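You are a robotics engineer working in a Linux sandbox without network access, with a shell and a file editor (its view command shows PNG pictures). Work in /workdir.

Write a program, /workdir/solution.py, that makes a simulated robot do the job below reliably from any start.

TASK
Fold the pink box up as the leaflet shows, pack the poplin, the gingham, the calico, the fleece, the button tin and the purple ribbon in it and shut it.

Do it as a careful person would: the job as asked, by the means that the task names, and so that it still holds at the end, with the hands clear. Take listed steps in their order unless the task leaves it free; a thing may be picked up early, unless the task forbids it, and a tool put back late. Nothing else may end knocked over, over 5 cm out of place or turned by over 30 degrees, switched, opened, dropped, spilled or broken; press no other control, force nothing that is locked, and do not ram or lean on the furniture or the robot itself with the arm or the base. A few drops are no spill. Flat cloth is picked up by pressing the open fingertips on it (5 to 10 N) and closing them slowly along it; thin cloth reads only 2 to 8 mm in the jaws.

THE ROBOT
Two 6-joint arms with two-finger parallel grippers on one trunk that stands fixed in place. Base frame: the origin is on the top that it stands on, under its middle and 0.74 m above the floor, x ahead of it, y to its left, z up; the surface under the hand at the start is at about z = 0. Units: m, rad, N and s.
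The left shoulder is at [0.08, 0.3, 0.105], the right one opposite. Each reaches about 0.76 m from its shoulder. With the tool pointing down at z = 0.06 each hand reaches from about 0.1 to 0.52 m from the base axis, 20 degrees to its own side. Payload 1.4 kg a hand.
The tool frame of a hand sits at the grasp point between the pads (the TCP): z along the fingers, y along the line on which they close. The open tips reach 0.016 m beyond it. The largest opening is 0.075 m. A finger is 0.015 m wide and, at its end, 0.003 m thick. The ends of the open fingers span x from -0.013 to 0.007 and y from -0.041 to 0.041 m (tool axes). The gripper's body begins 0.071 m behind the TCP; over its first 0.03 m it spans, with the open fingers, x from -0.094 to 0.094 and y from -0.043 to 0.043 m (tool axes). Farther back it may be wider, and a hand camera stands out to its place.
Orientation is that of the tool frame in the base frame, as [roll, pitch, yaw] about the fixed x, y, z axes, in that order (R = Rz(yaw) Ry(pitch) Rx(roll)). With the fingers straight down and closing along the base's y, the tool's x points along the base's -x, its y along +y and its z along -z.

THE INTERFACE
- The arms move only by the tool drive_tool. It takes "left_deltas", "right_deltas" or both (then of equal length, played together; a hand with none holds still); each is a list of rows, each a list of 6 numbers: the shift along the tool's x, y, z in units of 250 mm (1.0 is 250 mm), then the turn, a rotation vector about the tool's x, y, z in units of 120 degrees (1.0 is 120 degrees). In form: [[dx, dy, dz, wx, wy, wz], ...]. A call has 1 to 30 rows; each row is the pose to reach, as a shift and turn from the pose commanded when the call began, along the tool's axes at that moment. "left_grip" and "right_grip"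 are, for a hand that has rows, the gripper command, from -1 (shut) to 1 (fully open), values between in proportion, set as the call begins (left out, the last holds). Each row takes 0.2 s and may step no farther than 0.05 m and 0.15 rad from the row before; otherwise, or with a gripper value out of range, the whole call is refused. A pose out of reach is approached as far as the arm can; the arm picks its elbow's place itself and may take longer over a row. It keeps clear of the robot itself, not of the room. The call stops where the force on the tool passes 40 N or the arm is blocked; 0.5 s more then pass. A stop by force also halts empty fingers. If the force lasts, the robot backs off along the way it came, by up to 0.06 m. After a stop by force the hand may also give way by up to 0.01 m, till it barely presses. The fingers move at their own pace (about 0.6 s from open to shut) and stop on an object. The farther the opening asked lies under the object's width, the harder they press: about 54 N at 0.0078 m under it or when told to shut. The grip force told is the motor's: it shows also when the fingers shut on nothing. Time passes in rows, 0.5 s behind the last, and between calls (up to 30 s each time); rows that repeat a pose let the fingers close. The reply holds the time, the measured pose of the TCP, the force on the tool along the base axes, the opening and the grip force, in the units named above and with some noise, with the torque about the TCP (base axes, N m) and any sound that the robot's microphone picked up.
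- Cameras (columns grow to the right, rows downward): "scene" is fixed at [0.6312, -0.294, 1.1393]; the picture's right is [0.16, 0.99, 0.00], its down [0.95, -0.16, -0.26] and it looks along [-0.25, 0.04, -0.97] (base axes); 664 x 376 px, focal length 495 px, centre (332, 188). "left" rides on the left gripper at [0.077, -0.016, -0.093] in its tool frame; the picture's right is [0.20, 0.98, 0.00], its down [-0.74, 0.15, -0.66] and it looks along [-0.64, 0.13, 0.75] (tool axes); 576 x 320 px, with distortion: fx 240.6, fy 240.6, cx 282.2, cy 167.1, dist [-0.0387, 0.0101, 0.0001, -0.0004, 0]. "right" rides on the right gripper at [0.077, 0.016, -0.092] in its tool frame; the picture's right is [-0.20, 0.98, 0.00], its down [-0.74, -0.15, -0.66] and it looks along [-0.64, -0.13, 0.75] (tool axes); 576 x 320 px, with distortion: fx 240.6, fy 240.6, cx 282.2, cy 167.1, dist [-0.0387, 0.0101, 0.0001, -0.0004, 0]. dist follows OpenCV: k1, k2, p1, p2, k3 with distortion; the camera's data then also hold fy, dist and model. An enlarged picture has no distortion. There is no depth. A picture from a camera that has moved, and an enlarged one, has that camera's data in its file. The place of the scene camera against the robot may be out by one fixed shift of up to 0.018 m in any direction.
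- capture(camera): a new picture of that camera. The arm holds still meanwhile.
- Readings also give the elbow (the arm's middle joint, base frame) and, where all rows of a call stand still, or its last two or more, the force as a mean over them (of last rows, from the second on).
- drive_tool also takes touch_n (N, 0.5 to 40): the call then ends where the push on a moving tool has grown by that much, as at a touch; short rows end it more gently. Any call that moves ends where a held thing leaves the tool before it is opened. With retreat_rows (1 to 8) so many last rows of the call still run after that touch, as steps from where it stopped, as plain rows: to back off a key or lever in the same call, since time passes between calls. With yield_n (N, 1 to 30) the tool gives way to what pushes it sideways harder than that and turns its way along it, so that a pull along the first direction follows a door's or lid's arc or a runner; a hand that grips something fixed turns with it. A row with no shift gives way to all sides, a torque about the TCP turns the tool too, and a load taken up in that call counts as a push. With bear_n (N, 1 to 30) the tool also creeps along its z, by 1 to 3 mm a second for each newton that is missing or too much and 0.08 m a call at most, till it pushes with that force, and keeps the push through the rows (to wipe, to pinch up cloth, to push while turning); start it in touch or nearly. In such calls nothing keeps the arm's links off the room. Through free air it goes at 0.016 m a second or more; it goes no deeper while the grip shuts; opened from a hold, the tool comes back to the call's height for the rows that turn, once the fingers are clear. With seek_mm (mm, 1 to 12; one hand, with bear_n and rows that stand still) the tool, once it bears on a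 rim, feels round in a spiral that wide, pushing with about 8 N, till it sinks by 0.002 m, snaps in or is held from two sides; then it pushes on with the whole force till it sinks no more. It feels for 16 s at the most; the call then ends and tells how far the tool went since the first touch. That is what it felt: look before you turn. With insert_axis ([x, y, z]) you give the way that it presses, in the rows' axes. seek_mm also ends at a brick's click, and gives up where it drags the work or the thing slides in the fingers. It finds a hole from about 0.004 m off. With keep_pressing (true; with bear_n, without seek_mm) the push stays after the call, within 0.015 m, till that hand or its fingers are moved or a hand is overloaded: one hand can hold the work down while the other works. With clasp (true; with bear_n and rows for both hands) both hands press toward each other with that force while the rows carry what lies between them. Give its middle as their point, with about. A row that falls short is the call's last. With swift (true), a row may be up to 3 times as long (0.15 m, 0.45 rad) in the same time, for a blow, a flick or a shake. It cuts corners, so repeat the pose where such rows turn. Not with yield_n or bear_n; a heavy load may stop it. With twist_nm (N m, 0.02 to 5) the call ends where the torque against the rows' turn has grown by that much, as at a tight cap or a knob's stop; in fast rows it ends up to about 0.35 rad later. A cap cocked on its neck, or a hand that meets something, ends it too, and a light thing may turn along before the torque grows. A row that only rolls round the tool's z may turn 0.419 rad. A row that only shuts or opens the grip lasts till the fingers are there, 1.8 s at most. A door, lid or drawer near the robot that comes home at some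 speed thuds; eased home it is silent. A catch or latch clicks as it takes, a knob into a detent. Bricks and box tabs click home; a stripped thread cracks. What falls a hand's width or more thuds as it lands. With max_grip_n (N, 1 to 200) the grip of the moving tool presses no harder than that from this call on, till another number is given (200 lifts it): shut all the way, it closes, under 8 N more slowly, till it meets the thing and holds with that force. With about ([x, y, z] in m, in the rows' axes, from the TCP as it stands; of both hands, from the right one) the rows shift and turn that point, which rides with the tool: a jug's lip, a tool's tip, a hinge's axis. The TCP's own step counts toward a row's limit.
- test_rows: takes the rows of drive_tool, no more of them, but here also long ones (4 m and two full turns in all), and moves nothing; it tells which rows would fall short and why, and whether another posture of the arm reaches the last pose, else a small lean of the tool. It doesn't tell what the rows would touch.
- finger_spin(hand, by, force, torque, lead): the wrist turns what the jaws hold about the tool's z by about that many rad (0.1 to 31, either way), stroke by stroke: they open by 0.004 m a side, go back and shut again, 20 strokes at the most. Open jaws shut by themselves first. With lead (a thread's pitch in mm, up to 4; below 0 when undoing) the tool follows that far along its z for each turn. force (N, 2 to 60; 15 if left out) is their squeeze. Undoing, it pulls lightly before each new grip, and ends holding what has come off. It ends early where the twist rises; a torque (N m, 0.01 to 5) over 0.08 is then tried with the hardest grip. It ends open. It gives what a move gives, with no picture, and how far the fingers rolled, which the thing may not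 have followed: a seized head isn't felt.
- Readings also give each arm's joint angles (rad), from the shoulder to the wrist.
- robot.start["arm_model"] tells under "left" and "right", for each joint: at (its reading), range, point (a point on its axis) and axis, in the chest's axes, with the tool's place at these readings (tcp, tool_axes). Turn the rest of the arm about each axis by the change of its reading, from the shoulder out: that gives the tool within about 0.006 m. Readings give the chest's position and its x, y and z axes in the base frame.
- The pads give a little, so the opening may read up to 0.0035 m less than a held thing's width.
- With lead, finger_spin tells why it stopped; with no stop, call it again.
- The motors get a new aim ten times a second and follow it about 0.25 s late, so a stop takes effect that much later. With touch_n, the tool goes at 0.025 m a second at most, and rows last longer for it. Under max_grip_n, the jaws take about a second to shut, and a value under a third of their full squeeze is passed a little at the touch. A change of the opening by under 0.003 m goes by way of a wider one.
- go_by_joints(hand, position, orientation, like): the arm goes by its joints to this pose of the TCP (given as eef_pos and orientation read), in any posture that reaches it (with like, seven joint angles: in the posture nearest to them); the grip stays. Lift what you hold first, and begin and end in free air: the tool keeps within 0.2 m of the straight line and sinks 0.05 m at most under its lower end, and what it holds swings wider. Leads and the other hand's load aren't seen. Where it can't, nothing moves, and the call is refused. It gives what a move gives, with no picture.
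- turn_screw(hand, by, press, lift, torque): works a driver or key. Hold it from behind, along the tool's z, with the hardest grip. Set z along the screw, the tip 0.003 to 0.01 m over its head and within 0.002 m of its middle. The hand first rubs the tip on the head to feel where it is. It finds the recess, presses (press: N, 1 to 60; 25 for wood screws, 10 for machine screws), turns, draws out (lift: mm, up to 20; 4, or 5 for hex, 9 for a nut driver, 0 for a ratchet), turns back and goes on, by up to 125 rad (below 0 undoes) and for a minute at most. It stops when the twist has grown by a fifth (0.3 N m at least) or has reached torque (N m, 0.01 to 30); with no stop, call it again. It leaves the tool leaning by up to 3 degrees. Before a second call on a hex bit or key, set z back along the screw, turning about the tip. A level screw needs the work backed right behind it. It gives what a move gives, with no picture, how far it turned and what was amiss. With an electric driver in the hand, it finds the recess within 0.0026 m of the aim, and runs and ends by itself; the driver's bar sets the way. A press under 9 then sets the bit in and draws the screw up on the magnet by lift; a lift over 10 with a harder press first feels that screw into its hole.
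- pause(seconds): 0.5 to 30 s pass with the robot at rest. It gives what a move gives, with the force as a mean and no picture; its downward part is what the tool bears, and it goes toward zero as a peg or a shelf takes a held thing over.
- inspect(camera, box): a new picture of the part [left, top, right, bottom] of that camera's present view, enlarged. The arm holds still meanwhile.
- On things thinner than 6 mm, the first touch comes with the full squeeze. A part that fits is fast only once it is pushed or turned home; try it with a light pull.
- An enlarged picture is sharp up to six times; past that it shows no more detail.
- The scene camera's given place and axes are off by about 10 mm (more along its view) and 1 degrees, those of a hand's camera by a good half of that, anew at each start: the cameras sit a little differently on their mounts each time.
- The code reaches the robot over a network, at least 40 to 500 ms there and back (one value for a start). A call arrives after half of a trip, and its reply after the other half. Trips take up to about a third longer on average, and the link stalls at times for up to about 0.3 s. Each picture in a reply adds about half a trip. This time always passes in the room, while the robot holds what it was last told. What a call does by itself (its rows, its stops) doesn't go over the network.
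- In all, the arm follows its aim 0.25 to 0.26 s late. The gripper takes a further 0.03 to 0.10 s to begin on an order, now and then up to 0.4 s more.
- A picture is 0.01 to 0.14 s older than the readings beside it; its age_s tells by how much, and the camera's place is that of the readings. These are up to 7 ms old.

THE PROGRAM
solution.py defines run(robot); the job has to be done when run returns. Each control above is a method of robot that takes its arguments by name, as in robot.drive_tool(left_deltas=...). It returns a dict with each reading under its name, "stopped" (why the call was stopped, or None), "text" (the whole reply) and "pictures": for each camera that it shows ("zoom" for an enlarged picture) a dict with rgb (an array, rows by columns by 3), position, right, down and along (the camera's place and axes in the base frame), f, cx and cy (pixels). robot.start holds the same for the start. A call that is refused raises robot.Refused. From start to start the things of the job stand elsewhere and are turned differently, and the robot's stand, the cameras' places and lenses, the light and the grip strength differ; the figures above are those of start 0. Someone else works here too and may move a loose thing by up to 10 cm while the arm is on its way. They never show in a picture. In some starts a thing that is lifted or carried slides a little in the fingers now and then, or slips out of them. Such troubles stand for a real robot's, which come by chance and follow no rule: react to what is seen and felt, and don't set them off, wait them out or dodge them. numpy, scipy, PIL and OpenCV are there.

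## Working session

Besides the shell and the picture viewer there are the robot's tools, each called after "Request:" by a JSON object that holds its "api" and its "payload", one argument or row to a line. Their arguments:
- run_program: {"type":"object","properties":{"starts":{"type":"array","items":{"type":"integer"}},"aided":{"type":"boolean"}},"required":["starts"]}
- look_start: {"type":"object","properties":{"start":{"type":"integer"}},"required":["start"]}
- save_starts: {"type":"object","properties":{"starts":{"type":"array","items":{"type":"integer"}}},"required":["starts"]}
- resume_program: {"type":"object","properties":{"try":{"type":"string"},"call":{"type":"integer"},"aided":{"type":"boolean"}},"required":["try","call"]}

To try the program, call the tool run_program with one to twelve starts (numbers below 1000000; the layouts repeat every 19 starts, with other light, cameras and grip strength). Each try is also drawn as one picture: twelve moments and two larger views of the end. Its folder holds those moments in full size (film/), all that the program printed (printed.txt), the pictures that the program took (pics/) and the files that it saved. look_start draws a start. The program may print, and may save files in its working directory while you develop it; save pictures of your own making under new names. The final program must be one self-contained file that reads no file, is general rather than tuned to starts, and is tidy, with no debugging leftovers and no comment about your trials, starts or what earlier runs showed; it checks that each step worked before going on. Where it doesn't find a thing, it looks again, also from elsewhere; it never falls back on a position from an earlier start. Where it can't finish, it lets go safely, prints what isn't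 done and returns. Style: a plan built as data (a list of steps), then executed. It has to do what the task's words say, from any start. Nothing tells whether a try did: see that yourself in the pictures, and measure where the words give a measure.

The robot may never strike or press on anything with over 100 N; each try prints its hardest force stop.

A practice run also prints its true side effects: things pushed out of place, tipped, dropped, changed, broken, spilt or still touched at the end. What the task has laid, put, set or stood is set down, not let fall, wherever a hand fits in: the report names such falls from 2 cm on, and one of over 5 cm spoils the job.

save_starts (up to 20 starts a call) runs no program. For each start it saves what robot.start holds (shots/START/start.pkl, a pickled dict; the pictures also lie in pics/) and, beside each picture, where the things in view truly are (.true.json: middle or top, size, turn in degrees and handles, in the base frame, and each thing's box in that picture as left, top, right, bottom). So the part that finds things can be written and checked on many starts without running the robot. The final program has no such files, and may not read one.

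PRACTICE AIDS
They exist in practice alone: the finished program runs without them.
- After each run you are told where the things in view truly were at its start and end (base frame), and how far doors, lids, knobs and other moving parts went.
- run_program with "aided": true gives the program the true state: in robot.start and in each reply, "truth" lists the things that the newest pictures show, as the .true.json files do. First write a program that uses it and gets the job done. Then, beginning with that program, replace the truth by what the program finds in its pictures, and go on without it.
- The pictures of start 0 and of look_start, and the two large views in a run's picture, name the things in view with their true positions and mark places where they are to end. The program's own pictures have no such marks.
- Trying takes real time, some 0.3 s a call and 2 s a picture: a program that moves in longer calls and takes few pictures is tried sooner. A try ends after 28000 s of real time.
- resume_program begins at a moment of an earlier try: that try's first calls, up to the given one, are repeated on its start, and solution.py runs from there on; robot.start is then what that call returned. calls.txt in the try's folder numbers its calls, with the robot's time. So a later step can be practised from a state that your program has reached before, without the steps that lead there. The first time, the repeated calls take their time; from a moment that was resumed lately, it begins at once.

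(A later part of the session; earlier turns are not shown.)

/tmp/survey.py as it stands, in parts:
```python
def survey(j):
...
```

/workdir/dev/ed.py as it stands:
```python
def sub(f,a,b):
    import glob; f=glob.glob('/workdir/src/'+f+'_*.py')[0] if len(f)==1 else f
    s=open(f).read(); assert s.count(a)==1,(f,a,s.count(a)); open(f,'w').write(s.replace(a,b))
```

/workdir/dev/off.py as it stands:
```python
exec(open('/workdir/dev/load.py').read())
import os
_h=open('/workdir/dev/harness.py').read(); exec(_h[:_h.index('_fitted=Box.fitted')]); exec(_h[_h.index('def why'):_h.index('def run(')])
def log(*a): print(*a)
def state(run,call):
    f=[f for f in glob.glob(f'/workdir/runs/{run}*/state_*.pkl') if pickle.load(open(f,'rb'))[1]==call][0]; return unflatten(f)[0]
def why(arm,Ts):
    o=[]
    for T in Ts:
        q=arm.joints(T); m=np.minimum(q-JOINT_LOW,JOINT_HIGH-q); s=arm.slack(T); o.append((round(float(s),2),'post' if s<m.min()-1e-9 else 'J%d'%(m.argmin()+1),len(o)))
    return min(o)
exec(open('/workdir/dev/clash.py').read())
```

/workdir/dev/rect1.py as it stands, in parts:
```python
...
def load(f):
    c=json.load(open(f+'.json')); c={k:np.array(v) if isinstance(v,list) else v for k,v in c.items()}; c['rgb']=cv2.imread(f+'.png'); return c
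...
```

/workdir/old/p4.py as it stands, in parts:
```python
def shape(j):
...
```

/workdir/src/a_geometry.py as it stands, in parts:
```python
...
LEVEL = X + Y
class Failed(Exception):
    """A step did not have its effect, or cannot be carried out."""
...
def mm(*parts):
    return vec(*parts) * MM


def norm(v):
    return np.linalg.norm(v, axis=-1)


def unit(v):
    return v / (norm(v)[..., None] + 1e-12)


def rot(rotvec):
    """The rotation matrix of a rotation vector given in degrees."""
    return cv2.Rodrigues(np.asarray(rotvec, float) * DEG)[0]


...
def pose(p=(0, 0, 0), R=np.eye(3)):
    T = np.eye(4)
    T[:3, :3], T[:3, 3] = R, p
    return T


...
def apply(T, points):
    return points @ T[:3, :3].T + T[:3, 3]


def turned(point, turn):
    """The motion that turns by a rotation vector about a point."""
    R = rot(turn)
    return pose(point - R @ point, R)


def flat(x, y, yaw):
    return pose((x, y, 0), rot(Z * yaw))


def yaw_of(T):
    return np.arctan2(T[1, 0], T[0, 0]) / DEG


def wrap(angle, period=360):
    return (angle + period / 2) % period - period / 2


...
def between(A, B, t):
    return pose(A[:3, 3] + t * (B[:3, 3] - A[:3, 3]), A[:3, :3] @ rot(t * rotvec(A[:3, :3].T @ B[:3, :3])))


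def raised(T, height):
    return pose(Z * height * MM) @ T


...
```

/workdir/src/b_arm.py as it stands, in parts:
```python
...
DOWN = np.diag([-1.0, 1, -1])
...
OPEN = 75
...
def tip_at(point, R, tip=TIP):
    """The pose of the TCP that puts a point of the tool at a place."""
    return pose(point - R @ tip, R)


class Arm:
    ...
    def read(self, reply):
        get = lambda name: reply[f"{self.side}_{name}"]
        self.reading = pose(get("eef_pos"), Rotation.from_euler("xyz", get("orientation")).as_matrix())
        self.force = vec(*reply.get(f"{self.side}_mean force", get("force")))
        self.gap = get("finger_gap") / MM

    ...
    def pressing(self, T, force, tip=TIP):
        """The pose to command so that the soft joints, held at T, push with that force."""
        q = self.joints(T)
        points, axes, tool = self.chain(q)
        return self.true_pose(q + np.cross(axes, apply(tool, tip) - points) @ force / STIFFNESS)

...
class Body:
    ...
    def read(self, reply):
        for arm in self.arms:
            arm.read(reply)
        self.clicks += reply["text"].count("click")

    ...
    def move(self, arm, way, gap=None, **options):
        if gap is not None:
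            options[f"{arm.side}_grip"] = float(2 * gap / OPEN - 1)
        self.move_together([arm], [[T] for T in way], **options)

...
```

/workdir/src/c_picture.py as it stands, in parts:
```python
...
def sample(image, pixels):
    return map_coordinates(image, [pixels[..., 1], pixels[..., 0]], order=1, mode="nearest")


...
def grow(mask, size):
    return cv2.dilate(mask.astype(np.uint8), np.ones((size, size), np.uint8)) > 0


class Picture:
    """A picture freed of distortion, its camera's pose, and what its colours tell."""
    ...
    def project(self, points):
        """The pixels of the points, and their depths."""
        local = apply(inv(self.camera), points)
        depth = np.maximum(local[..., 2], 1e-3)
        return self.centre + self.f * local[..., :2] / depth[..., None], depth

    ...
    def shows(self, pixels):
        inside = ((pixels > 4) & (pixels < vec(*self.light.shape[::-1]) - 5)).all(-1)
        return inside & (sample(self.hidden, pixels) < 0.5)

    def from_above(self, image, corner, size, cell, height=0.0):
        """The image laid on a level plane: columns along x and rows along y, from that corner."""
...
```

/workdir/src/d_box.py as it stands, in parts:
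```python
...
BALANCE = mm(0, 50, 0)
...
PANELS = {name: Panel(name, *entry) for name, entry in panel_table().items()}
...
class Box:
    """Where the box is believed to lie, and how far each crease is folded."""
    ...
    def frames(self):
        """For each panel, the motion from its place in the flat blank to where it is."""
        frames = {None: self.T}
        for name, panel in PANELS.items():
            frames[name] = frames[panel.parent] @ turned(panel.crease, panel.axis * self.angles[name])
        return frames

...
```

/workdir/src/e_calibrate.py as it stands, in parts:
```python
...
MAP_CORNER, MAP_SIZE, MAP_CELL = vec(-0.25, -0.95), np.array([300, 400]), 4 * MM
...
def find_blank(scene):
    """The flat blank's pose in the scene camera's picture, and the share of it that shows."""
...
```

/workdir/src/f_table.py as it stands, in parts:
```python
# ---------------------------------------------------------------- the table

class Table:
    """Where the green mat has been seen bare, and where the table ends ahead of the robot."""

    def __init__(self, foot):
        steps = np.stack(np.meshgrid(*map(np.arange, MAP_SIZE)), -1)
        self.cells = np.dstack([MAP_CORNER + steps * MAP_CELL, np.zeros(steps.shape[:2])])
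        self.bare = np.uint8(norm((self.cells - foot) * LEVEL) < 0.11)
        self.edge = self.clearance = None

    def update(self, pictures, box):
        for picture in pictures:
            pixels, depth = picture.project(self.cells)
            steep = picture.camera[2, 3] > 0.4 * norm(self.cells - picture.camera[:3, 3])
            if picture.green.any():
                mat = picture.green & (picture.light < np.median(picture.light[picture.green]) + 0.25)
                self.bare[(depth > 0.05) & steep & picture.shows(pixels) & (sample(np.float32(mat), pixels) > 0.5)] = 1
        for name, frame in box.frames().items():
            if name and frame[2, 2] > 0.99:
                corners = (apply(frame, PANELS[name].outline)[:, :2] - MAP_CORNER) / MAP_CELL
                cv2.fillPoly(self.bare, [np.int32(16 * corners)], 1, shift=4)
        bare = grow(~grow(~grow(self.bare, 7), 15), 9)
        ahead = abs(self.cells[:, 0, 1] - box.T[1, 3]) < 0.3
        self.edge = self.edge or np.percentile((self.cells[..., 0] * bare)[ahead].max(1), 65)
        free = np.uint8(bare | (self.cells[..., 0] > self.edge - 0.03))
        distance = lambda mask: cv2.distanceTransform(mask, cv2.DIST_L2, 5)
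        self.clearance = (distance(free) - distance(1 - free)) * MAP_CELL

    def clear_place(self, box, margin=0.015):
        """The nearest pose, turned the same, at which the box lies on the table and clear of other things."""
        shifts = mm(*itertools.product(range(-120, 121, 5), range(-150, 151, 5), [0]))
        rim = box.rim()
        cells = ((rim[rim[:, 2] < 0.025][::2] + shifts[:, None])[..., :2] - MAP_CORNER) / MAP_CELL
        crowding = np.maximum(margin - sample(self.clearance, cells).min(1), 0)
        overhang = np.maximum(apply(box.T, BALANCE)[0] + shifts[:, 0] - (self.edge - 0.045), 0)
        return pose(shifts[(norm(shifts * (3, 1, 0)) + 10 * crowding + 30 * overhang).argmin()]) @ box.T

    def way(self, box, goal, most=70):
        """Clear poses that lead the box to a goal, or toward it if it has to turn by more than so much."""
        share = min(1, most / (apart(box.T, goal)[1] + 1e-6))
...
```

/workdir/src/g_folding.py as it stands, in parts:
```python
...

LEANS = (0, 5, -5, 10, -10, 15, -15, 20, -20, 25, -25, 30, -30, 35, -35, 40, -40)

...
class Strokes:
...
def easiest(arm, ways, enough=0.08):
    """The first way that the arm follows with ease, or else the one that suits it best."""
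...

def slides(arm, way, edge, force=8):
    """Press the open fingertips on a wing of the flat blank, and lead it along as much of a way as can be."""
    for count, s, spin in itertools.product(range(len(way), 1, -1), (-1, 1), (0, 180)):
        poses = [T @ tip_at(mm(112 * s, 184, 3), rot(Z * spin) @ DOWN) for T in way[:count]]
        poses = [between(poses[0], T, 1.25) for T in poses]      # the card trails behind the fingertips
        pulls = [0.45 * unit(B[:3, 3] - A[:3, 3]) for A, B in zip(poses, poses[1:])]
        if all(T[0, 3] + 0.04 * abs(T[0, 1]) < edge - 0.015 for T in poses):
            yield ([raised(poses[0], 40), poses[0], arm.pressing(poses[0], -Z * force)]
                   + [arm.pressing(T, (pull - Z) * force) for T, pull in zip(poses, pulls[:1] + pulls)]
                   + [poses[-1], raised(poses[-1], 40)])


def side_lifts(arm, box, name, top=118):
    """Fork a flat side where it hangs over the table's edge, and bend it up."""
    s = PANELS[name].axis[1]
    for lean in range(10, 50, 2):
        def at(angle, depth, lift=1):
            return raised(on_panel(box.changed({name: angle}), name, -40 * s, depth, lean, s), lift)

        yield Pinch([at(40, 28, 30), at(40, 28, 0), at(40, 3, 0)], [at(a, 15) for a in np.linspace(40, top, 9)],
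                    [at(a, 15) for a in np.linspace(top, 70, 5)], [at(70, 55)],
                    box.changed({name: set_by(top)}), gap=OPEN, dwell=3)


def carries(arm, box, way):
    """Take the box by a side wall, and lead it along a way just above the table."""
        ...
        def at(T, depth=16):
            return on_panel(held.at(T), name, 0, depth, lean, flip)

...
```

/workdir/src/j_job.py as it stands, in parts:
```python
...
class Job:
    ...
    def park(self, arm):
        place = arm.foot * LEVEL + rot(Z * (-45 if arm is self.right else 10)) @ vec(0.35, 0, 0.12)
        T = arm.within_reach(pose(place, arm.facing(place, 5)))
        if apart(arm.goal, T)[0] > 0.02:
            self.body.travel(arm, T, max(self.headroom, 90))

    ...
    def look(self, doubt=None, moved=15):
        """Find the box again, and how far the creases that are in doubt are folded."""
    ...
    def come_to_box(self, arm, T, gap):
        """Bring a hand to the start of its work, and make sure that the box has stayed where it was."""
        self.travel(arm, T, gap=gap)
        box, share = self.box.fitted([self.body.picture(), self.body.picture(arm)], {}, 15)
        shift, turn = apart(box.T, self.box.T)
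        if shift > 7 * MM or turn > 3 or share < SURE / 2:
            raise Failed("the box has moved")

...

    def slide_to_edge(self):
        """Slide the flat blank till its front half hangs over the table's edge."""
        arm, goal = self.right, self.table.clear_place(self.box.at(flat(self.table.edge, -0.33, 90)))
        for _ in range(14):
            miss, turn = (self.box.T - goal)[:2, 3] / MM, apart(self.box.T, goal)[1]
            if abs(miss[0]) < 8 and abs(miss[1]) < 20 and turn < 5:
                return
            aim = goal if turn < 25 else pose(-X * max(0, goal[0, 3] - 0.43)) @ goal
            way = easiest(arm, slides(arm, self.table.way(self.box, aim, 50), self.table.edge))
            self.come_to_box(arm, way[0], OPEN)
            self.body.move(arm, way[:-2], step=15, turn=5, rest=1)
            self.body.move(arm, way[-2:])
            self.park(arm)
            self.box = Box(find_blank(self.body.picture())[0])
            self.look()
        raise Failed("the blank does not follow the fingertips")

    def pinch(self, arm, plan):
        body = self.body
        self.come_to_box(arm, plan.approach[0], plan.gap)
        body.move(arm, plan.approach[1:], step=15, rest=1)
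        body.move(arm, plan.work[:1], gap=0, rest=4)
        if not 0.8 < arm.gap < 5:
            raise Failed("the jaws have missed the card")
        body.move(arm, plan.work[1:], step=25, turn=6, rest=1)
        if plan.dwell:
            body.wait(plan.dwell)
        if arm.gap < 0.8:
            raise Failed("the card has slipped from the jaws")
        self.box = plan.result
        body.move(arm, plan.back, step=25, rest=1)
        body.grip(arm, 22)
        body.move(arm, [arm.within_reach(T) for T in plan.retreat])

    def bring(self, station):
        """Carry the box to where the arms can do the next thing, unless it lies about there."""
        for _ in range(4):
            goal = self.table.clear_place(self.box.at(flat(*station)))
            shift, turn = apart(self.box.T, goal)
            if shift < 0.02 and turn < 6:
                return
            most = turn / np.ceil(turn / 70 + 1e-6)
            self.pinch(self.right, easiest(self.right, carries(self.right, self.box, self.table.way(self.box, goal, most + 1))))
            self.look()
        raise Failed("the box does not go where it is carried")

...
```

View /workdir/pics/a.png

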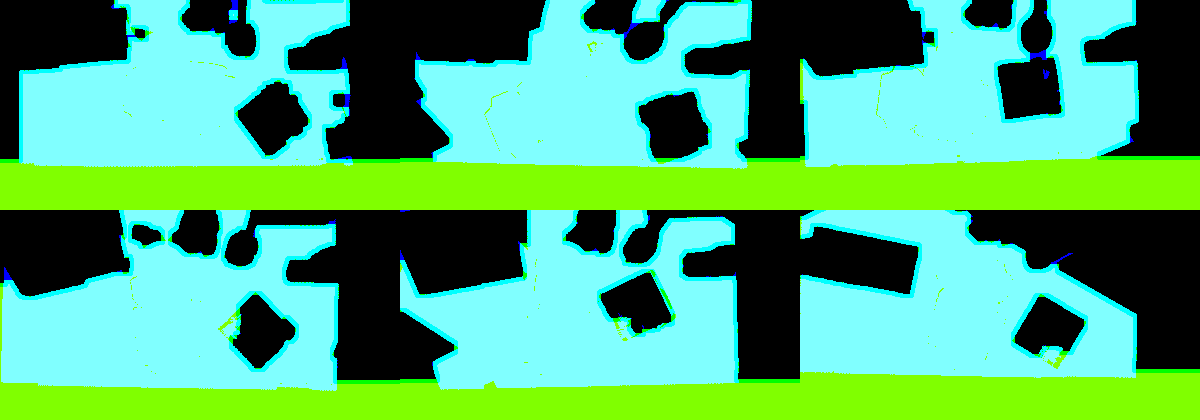

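```bash
cd /workdir && python3 - <<'EOF'
exec(open('dev/ed.py').read())
s=open('src/f_table.py').read()
open('src/f_table.py','w').write('''# ---------------------------------------------------------------- the table

def smoothed(mask, gaps, specks):
    """A mask without gaps and without specks narrower than so many cells."""
    return grow(~grow(~grow(mask, gaps), gaps + specks - 1), specks)


class Table:
    """Where the green mat has been seen bare, and where the table ends ahead of the robot."""

    def __init__(self, foot):
        steps = np.stack(np.meshgrid(*map(np.arange, MAP_SIZE)), -1)
        self.cells = np.dstack([MAP_CORNER + steps * MAP_CELL, np.zeros(steps.shape[:2])])
        self.foot = foot
        self.bare = norm((self.cells - foot) * LEVEL) < 0.11
        self.edge = self.clearance = None

    def update(self, pictures, box):
        under_box = np.zeros(self.bare.shape, np.uint8)
        for name, frame in box.frames().items():
            if name and frame[2, 2] > 0.99:
                corners = (apply(frame, PANELS[name].outline)[:, :2] - MAP_CORNER) / MAP_CELL
                cv2.fillPoly(under_box, [np.int32(16 * corners)], 1, shift=4)
        for picture in pictures:
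            if picture.green.any():
                pixels, depth = picture.project(self.cells)
                steep = picture.camera[2, 3] > 0.4 * norm(self.cells - picture.camera[:3, 3])
                mat = picture.green & (picture.light < np.median(picture.light[picture.green]) + 0.25)
                seen = (depth > 0.05) & steep & picture.shows(pixels) & (sample(np.float32(mat), pixels) > 0.5)
                self.bare |= smoothed(seen | grow(under_box, 3), 3, 13)
        bare = smoothed(self.bare, 7, 1)
        ahead = abs(self.cells[:, 0, 1] - self.foot[1]) < 0.25
        self.edge = self.edge or np.median((self.cells[..., 0] * bare)[ahead].max(1))
        free = bare | (self.cells[..., 0] > self.edge - 0.03)
        inside, outside = (cv2.distanceTransform(np.uint8(mask), cv2.DIST_L2, 5) for mask in (free, ~free))
        self.clearance = (inside - outside) * MAP_CELL

    def room_at(self, points):
        return sample(self.clearance, (points[..., :2] - MAP_CORNER) / MAP_CELL)

    def clearing(self, boxes, touches=()):
        """The least shift that keeps the boxes on the table and clear of other things, and the touches in reach."""
        shifts = mm(*itertools.product(range(-120, 121, 5), range(-200, 151, 5), [0]))
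        crowding, trouble = np.zeros((2, len(shifts)))
        for box in boxes:
            rim = box.rim()
            crowding = np.maximum(crowding, 0.018 - self.room_at(rim[rim[:, 2] < 0.025][::2] + shifts[:, None]).min(1))
            trouble = np.maximum(trouble, (apply(box.T, BALANCE) + shifts)[:, 0] - (self.edge - 0.045))
        for point in touches:
            near_foot = 0.23 - norm((point + shifts - self.foot) * LEVEL)
            trouble = np.max([trouble, near_foot, (point + shifts)[:, 0] - (self.edge - 0.05)], 0)
        return shifts[(norm(shifts * (3, 1, 0)) + 10 * crowding + 30 * trouble).argmin()]

    def clear_place(self, box):
        return pose(self.clearing([box])) @ box.T

    def way(self, box, goal, share=1):
        """Clear poses that lead the box to a goal, or that share of the way toward it."""
        return [box.T] + [self.clear_place(box.at(between(box.T, goal, t))) for t in np.linspace(0, share, 7)[1:]]


''')
s=open('src/g_folding.py').read(); a=s.index('def slides('); b=s.index('def side_lifts')
open('src/g_folding.py','w').write(s[:a]+'''def swivel(box, spot, angle):
    """The flat blank's way as a spot of it is dragged round: friction makes it turn about a point beyond its middle."""
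    lever = (spot - BALANCE) * LEVEL
    pivot = BALANCE - lever * (0.125 / norm(lever)) ** 2
    return [box.T @ turned(pivot, Z * a) for a in np.linspace(0, angle, 6)]


def slides(arm, way, spots, spins, force=8):
    """Press the open fingertips on a spot of the flat blank, and lead it along a way."""
    for spot, spin, lean in itertools.product(spots, spins, (0, 8)):
        poses = [T @ tip_at(spot, rot(Z * spin) @ DOWN @ rot(-Y * lean)) for T in way]
        poses = [between(poses[0], T, 1.2) for T in poses]      # the card trails behind the fingertips
        pulls = [0.45 * unit(B[:3, 3] - A[:3, 3]) for A, B in zip(poses, poses[1:])]
        yield ([raised(poses[0], 40), poses[0], arm.pressing(poses[0], -Z * force)]
               + [arm.pressing(T, (pull - Z) * force) for T, pull in zip(poses, pulls[:1] + pulls)]
               + [poses[-1], raised(poses[-1], 40)])


'''+s[b:])
s=open('src/j_job.py').read(); a=s.index('    def slide_to_edge('); b=s.index('    def pinch(')
open('src/j_job.py','w').write(s[:a]+'''    def slide(self, way, spots=FLOOR_SPOTS, spins=range(-90, 270, 45)):
        arm = self.right
        poses = easiest(arm, slides(arm, way, spots, spins))
        self.come_to_box(arm, poses[0], OPEN)
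        self.body.move(arm, poses[:-2], step=15, turn=5, rest=1)
        self.body.move(arm, poses[-2:])
        self.park(arm)
        self.box = Box(find_blank(self.body.picture())[0])
        self.look()

    def turn_blank(self, angle):
        """Turn the flat blank by one of its wings, or first shift it to where there is room for that."""
        def room_needed(spot):
            way = swivel(self.box, spot, angle)
            return self.table.clearing(map(Box, way), [apply(T, spot) for T in way])

        spot = min(WING_SPOTS, key=lambda spot: norm(room_needed(spot)))
        if norm(room_needed(spot)) > 0.012:
            self.slide(self.table.way(self.box, pose(room_needed(spot)) @ self.box.T))
        else:
            self.slide(swivel(self.box, spot, angle), [spot], (0, 180))

    def slide_to_edge(self):
        """Slide the flat blank till its front half hangs over the table's edge."""
        goal = self.table.clear_place(self.box.at(flat(self.table.edge, -0.33, 90)))
        for _ in range(16):
            miss, turn = (goal - self.box.T)[:3, 3], wrap(90 - yaw_of(self.box.T))
            if abs(turn) > (7 if norm(miss) < 0.06 else 4):
                self.turn_blank(np.clip(turn, -40, 40))
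            elif abs(miss[0]) > 0.008 or abs(miss[1]) > 0.025:
                self.slide(self.table.way(self.box, pose(miss) @ self.box.T))
            else:
                return
        raise Failed("the blank does not follow the fingertips")

'''+s[b:])
sub('j','''            most = turn / np.ceil(turn / 70 + 1e-6)
            self.pinch(self.right, easiest(self.right, carries(self.right, self.box, self.table.way(self.box, goal, most + 1))))''','''            way = self.table.way(self.box, goal, share=1 / (turn // 72 + 1))
            self.pinch(self.right, easiest(self.right, carries(self.right, self.box, way)))''')
sub('g','LEANS = (','FLOOR_SPOTS = mm((0, 50, 3), (0, -10, 3), (-50, 20, 3))\nWING_SPOTS = mm((-112, 184, 3), (112, 184, 3))\nLEANS = (')
EOF
python3 - <<'EOF'
exec(open('dev/off.py').read())
N=['poplin','gingham','calico','fleece','button tin','purple ribbon']; rows=[]
for s in (6,11,17):
    out,th,T=pickle.load(open(f'runs/078_start{s}/survey.pkl','rb')); c=np.mean([th[n]['centre'] for n in N],0); r=[]
    for k,d in [out[i] for i in (0,1,3,4)]:
        p=Picture(d); r.append(p.from_above(p.rgb,c[:2]-.16,np.array([320,320]),.001,.024)[...,::-1])
    rows.append(np.hstack(r))
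cv2.imwrite('pics/a.png',np.vstack(rows))
EOF
```

```text
[ WARN:0@0.682] global loadsave.cpp:1063 imwrite_ Unsupported depth image for selected encoder is fallbacked to CV_8U.
```

View /workdir/pics/a.png

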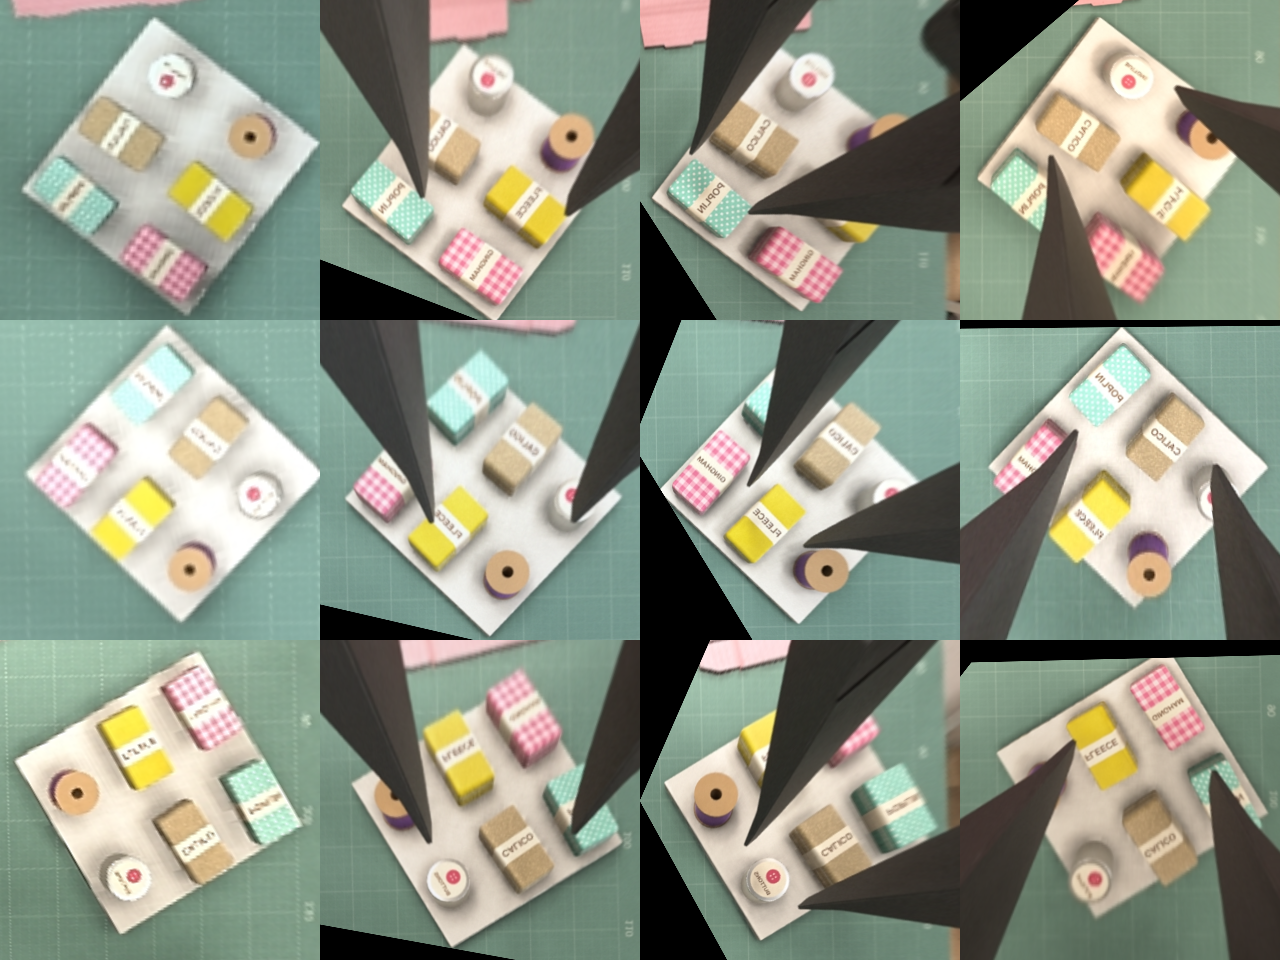

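```bash
cd /workdir && ls && wc -l src/* && cat src/a_geometry.py src/b_arm.py
```

```text
__pycache__
dev
old
pics
runs
shots
solution.py
src
start0
  103 src/a_geometry.py
  214 src/b_arm.py
   62 src/c_picture.py
  206 src/d_box.py
  138 src/e_calibrate.py
   61 src/f_table.py
  236 src/g_folding.py
   86 src/h_shutting.py
  268 src/j_job.py
   38 src/k_plan.py
 1412 total
import contextlib
import itertools
from dataclasses import dataclass

import cv2
import numpy as np
from scipy.ndimage import map_coordinates
from scipy.optimize import least_squares
from scipy.spatial.transform import Rotation

# ---------------------------------------------------------------- geometry
# Poses are 4 x 4 matrices in metres. Angles are in degrees, but for the arms' joints.

MM = 1e-3
DEG = np.pi / 180
X, Y, Z = np.eye(3)
LEVEL = X + Y


class Failed(Exception):
    """A step did not have its effect, or cannot be carried out."""


class Slipped(Failed):
    """What was between the jaws has left them."""


def vec(*parts):
    return np.array(parts, float)


def mm(*parts):
    return vec(*parts) * MM


def norm(v):
    return np.linalg.norm(v, axis=-1)


def unit(v):
    return v / (norm(v)[..., None] + 1e-12)


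def rot(rotvec):
    """The rotation matrix of a rotation vector given in degrees."""
    return cv2.Rodrigues(np.asarray(rotvec, float) * DEG)[0]


def rotvec(R):
    return Rotation.from_matrix(R).as_rotvec() / DEG


def pose(p=(0, 0, 0), R=np.eye(3)):
    T = np.eye(4)
    T[:3, :3], T[:3, 3] = R, p
    return T


def inv(T):
    return pose(-T[:3, :3].T @ T[:3, 3], T[:3, :3].T)


def apply(T, points):
    return points @ T[:3, :3].T + T[:3, 3]


def turned(point, turn):
    """The motion that turns by a rotation vector about a point."""
    R = rot(turn)
    return pose(point - R @ point, R)


def flat(x, y, yaw):
    return pose((x, y, 0), rot(Z * yaw))


def yaw_of(T):
    return np.arctan2(T[1, 0], T[0, 0]) / DEG


def wrap(angle, period=360):
    return (angle + period / 2) % period - period / 2


def axes_along(z, x):
    z = unit(z)
    x = unit(x - z * (z @ x))
    return np.c_[x, np.cross(z, x), z]


def between(A, B, t):
    return pose(A[:3, 3] + t * (B[:3, 3] - A[:3, 3]), A[:3, :3] @ rot(t * rotvec(A[:3, :3].T @ B[:3, :3])))


def raised(T, height):
    return pose(Z * height * MM) @ T


def apart(A, B):
    """How far two poses differ: metres and degrees."""
    return norm(A[:3, 3] - B[:3, 3]), norm(rotvec(A[:3, :3].T @ B[:3, :3]))


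# ---------------------------------------------------------------- the arms

UPPER, FORE, WRIST, TOOL = vec(0, 0, 0.264), vec(-0.06, 0, 0.245), vec(0, 0, 0.074), vec(0.044, 0, 0.1663)
JOINT_LOW = vec(-2.58, -1.53, 0.45, -1.53, -1.53, -2.05)
JOINT_HIGH = vec(2.58, 2.05, 3.05, 1.53, 1.53, 2.05)
STIFFNESS = vec(80, 80, 80, 10, 10, 10)             # N m / rad of the motors
FLEX = vec(0, 0.045, 0.03, 0.45, 0.6, 0) * DEG      # rad / N m that the readings don't show
DOWN = np.diag([-1.0, 1, -1])
TIP = mm(0, 0, 16)
OPEN = 75
POST = 0.06                                         # the radius of the trunk and of the arms' feet
HAND_HULL = mm(*[(x, s * y, z) for s in (-1, 1) for x, y, z in
                 ((0, 41, 16), (94, 43, -70), (-94, 43, -50), (110, 20, -90), (0, 65, -55))])


def tip_at(point, R, tip=TIP):
    """The pose of the TCP that puts a point of the tool at a place."""
    return pose(point - R @ tip, R)


class Arm:
    """One arm's kinematics, with what the calibration finds out about it."""

    def __init__(self, side, start):
        self.side = side
        self.foot = vec(0.06, 0.3 if side == "left" else -0.3, 0.1049)
        self.base = np.eye(4)
        self.offset = np.zeros(6)
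        self.bias = np.zeros(6)
        self.read(start)
        self.command = self.reading
        self.goal = self.now
        self.mount = inv(self.reading) @ Picture(start["pictures"][side]).camera

    def read(self, reply):
        get = lambda name: reply[f"{self.side}_{name}"]
        self.reading = pose(get("eef_pos"), Rotation.from_euler("xyz", get("orientation")).as_matrix())
        self.force = vec(*reply.get(f"{self.side}_mean force", get("force")))
        self.gap = get("finger_gap") / MM

    def chain(self, q):
        """A point on each joint's axis, these axes, and the pose of the TCP."""
        q = q / DEG
        swing = rot(Z * q[0])
        upper, fore, wrist = (swing @ rot(Y * a) for a in np.cumsum(q[1:4]))
        R = wrist @ rot(X * q[4]) @ rot(Z * q[5])
        points = np.cumsum([self.foot, 0.02 * swing[:, 0], upper @ UPPER, fore @ FORE, wrist @ WRIST, R @ TOOL], 0)
        return points, np.array([Z, *[swing[:, 1]] * 3, wrist[:, 0], R[:, 2]]), pose(points[5], R)

    def solve(self, T):
        """The joint angles for a pose as it is read; out of reach, the elbow goes past its range."""
        p = apply(T, -TOOL) - self.foot
        swing = np.arctan2(p[1], p[0])
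        M = rot(-Z * swing / DEG) @ T[:3, :3]
        pitch = (np.arctan2(M[0, 2], M[2, 2]) + 0.5) % (2 * np.pi) - 0.5
        r, z = np.hypot(p[0], p[1]) - 0.02 - WRIST[2] * np.sin(pitch), p[2] - WRIST[2] * np.cos(pitch)
        a, b = UPPER[2], np.hypot(FORE[0], FORE[2])
        bend = np.arccos(np.clip((r * r + z * z - a * a - b * b) / (2 * a * b), -1, 1))
        shoulder = np.arctan2(r, z) - np.arctan2(b * np.sin(bend), a + b * np.cos(bend))
        elbow = bend - np.arctan2(FORE[0], FORE[2])
        return vec(swing, shoulder, elbow, pitch - shoulder - elbow,
                   -np.arcsin(np.clip(M[1, 2], -1, 1)), np.arctan2(M[1, 0], M[1, 1]))

    def sag(self, q):
        """How far the links' weight bends each joint beyond its reading."""
        points, axes, T = self.chain(q)
        masses = vec(0, 1.4, 1.0, 0.45, 0.4, 0.7)
        centres = np.array([points[0], points[1:3].mean(0), points[2:4].mean(0), points[4],
                            apply(T, -TOOL[2] * Z), apply(T, vec(0.008, 0, -0.09))])
        beyond = lambda v: np.cumsum(v[::-1], 0)[::-1]
        levers = beyond(masses[:, None] * centres) - beyond(masses)[:, None] * points
        return FLEX * 9.81 * (axes[:, 1] * levers[:, 0] - axes[:, 0] * levers[:, 1])

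    def true_pose(self, q):
        return self.base @ self.chain(q + self.offset + self.sag(q))[2]

    def joints(self, T):
        """The joint readings at which the TCP truly stands at a pose."""
        q = self.solve(inv(self.base) @ T) - self.offset
        return q - self.sag(q)

    def slack(self, T):
        """How far a pose is from a joint's end (rad) or from the robot's posts; below 0 it is out of reach."""
        q = self.joints(T)
        posts = norm((apply(T, HAND_HULL)[:, None] - [self.foot, 0 * self.foot]) * LEVEL).min() - POST
        return min((q - JOINT_LOW).min(), (JOINT_HIGH - q).min(), 5 * posts)

    def pressing(self, T, force, tip=TIP):
        """The pose to command so that the soft joints, held at T, push with that force."""
        q = self.joints(T)
        points, axes, tool = self.chain(q)
        return self.true_pose(q + np.cross(axes, apply(tool, tip) - points) @ force / STIFFNESS)

    @property
    def now(self):
        return self.true_pose(self.solve(self.reading))

    def lag(self, T):
        """From where the fingertips would be at a pose to where they are (mm)."""
        return (apply(self.now, TIP) - apply(T, TIP)) / MM

    def facing(self, point, lean=0, spin=0):
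        """The hand's orientation over a point: down, but for a lean away from the shoulder."""
        out = unit((point - self.foot) * LEVEL)
        return axes_along(out * np.tan(lean * DEG) - Z, -out) @ rot(Z * spin)

    def within_reach(self, T):
        """The pose, leant outward about the fingertips as far as the arm needs it."""
        across = unit(np.cross(apply(T, -TOOL) - self.foot, Z))
        leant = (turned(apply(T, TIP), across * lean) @ T for lean in range(0, 70, 2))
        return next((P for P in leant if self.slack(P) > 0.04), T)

    def swing_to(self, start, end):
        """A way between two poses along which all joints turn evenly."""
        a, b = self.joints(start), self.joints(end)
        count = int(np.abs(b - a).max() / 0.08) + 1
        return [self.true_pose(a + (b - a) * i / count) for i in range(1, count)] + [end]


class Body:
    """Moves the hands along true poses, and takes pictures."""

    def __init__(self, robot):
        self.robot = robot
        self.left, self.right = self.arms = Arm("left", robot.start), Arm("right", robot.start)
        self.clicks = 0
        self.scene_camera = Picture(robot.start["pictures"]["scene"]).camera

    def read(self, reply):
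        for arm in self.arms:
            arm.read(reply)
        self.clicks += reply["text"].count("click")

    def wait(self, seconds):
        self.read(self.robot.pause(seconds=seconds))

    def move(self, arm, way, gap=None, **options):
        if gap is not None:
            options[f"{arm.side}_grip"] = float(2 * gap / OPEN - 1)
        self.move_together([arm], [[T] for T in way], **options)

    def move_together(self, arms, way, step=40, turn=7.5, rest=0, **options):
        """The way lists a pose for each of the arms; a row takes at most step mm and turn degrees."""
        rows, last = [], [arm.goal for arm in arms]
        for poses in way:
            shift, angle = np.max([apart(A, B) for A, B in zip(last, poses)], 0)
            count = int(max(shift / (step * MM), angle / turn) * 0.999) + 1
            rows += [[between(A, B, (i + 1) / count) for A, B in zip(last, poses)] for i in range(count)]
            last = poses
        rows += [last] * rest
        for arm, poses in zip(arms, zip(*rows)):
            if min(arm.slack(T) for T in poses) < min(0, arm.slack(arm.goal)) - 0.02:
                raise Failed(f"a place is out of the {arm.side} arm's reach")
        for first in range(0, len(rows), 30):
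            aims = []
            for arm, poses in zip(arms, zip(*rows[first:first + 30])):
                commands = [arm.chain(arm.joints(T) + arm.bias)[2] for T in poses]
                deltas = [inv(arm.command) @ T for T in commands]
                options[f"{arm.side}_deltas"] = [np.r_[T[:3, 3] / 0.25, rotvec(T[:3, :3]) / 120].tolist() for T in deltas]
                aims.append((commands[-1], poses[-1]))
            reply = self.robot.drive_tool(**options)
            self.read(reply)
            for arm, aim in zip(arms, aims):
                arm.command, arm.goal = aim
            if reply["stopped"] or "out of reach" in reply["text"]:
                for arm in self.arms if reply["stopped"] else arms:
                    arm.command, arm.goal, arm.bias = arm.reading, arm.now, np.zeros(6)
                if "left the tool" in reply["text"]:
                    raise Slipped("something has slipped from the jaws")
                raise Failed(f"a move was cut short ({reply['stopped'] or 'out of reach'})")

    def settle(self, arm, T, tolerance=1.5):
        """Make up for the joints' friction till the fingertips are within so many mm of a pose."""
        for _ in range(3):
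            if norm(arm.lag(T)) > tolerance:
                arm.bias = np.clip(arm.bias + 0.7 * (arm.joints(T) - arm.joints(arm.now)), -0.06, 0.06)
                self.move(arm, [], rest=1)

    def relax(self, arm):
        if arm.bias.any():
            arm.goal, arm.bias = arm.true_pose(arm.joints(arm.goal) + arm.bias), np.zeros(6)

    def grip(self, arm, gap, **options):
        self.move(arm, [], gap=gap, rest=5, **options)

    def travel(self, arm, T, above, **options):
        """Go to a pose through the free air, the whole hand staying so many mm above the table."""
        self.relax(arm)
        lifted = lambda P: arm.within_reach(raised(P, max(0, above - apply(P, HAND_HULL)[:, 2].min() / MM)))
        start, end = lifted(arm.goal), lifted(T)
        way = arm.swing_to(arm.goal, start) + [lifted(P) for P in arm.swing_to(start, end)] + arm.swing_to(end, T)
        self.move(arm, thin_out(arm.goal, way), **options)

    def picture(self, arm=None):
        name = arm.side if arm else "scene"
        if arm:
            self.wait(0.5)
        picture = Picture(self.robot.capture(camera=name)["pictures"][name])
        if arm:
            picture.joints = arm.solve(arm.reading)
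        picture.camera = arm.now @ arm.mount if arm else self.scene_camera
        return picture


def thin_out(start, way):
    """Leave out the poses of a way that one row can skip."""
    kept = [start]
    for T, following in zip(way, way[1:]):
        shift, angle = apart(kept[-1], following)
        if shift > 0.03 or angle > 7:
            kept.append(T)
    return kept[1:] + way[-1:]
```

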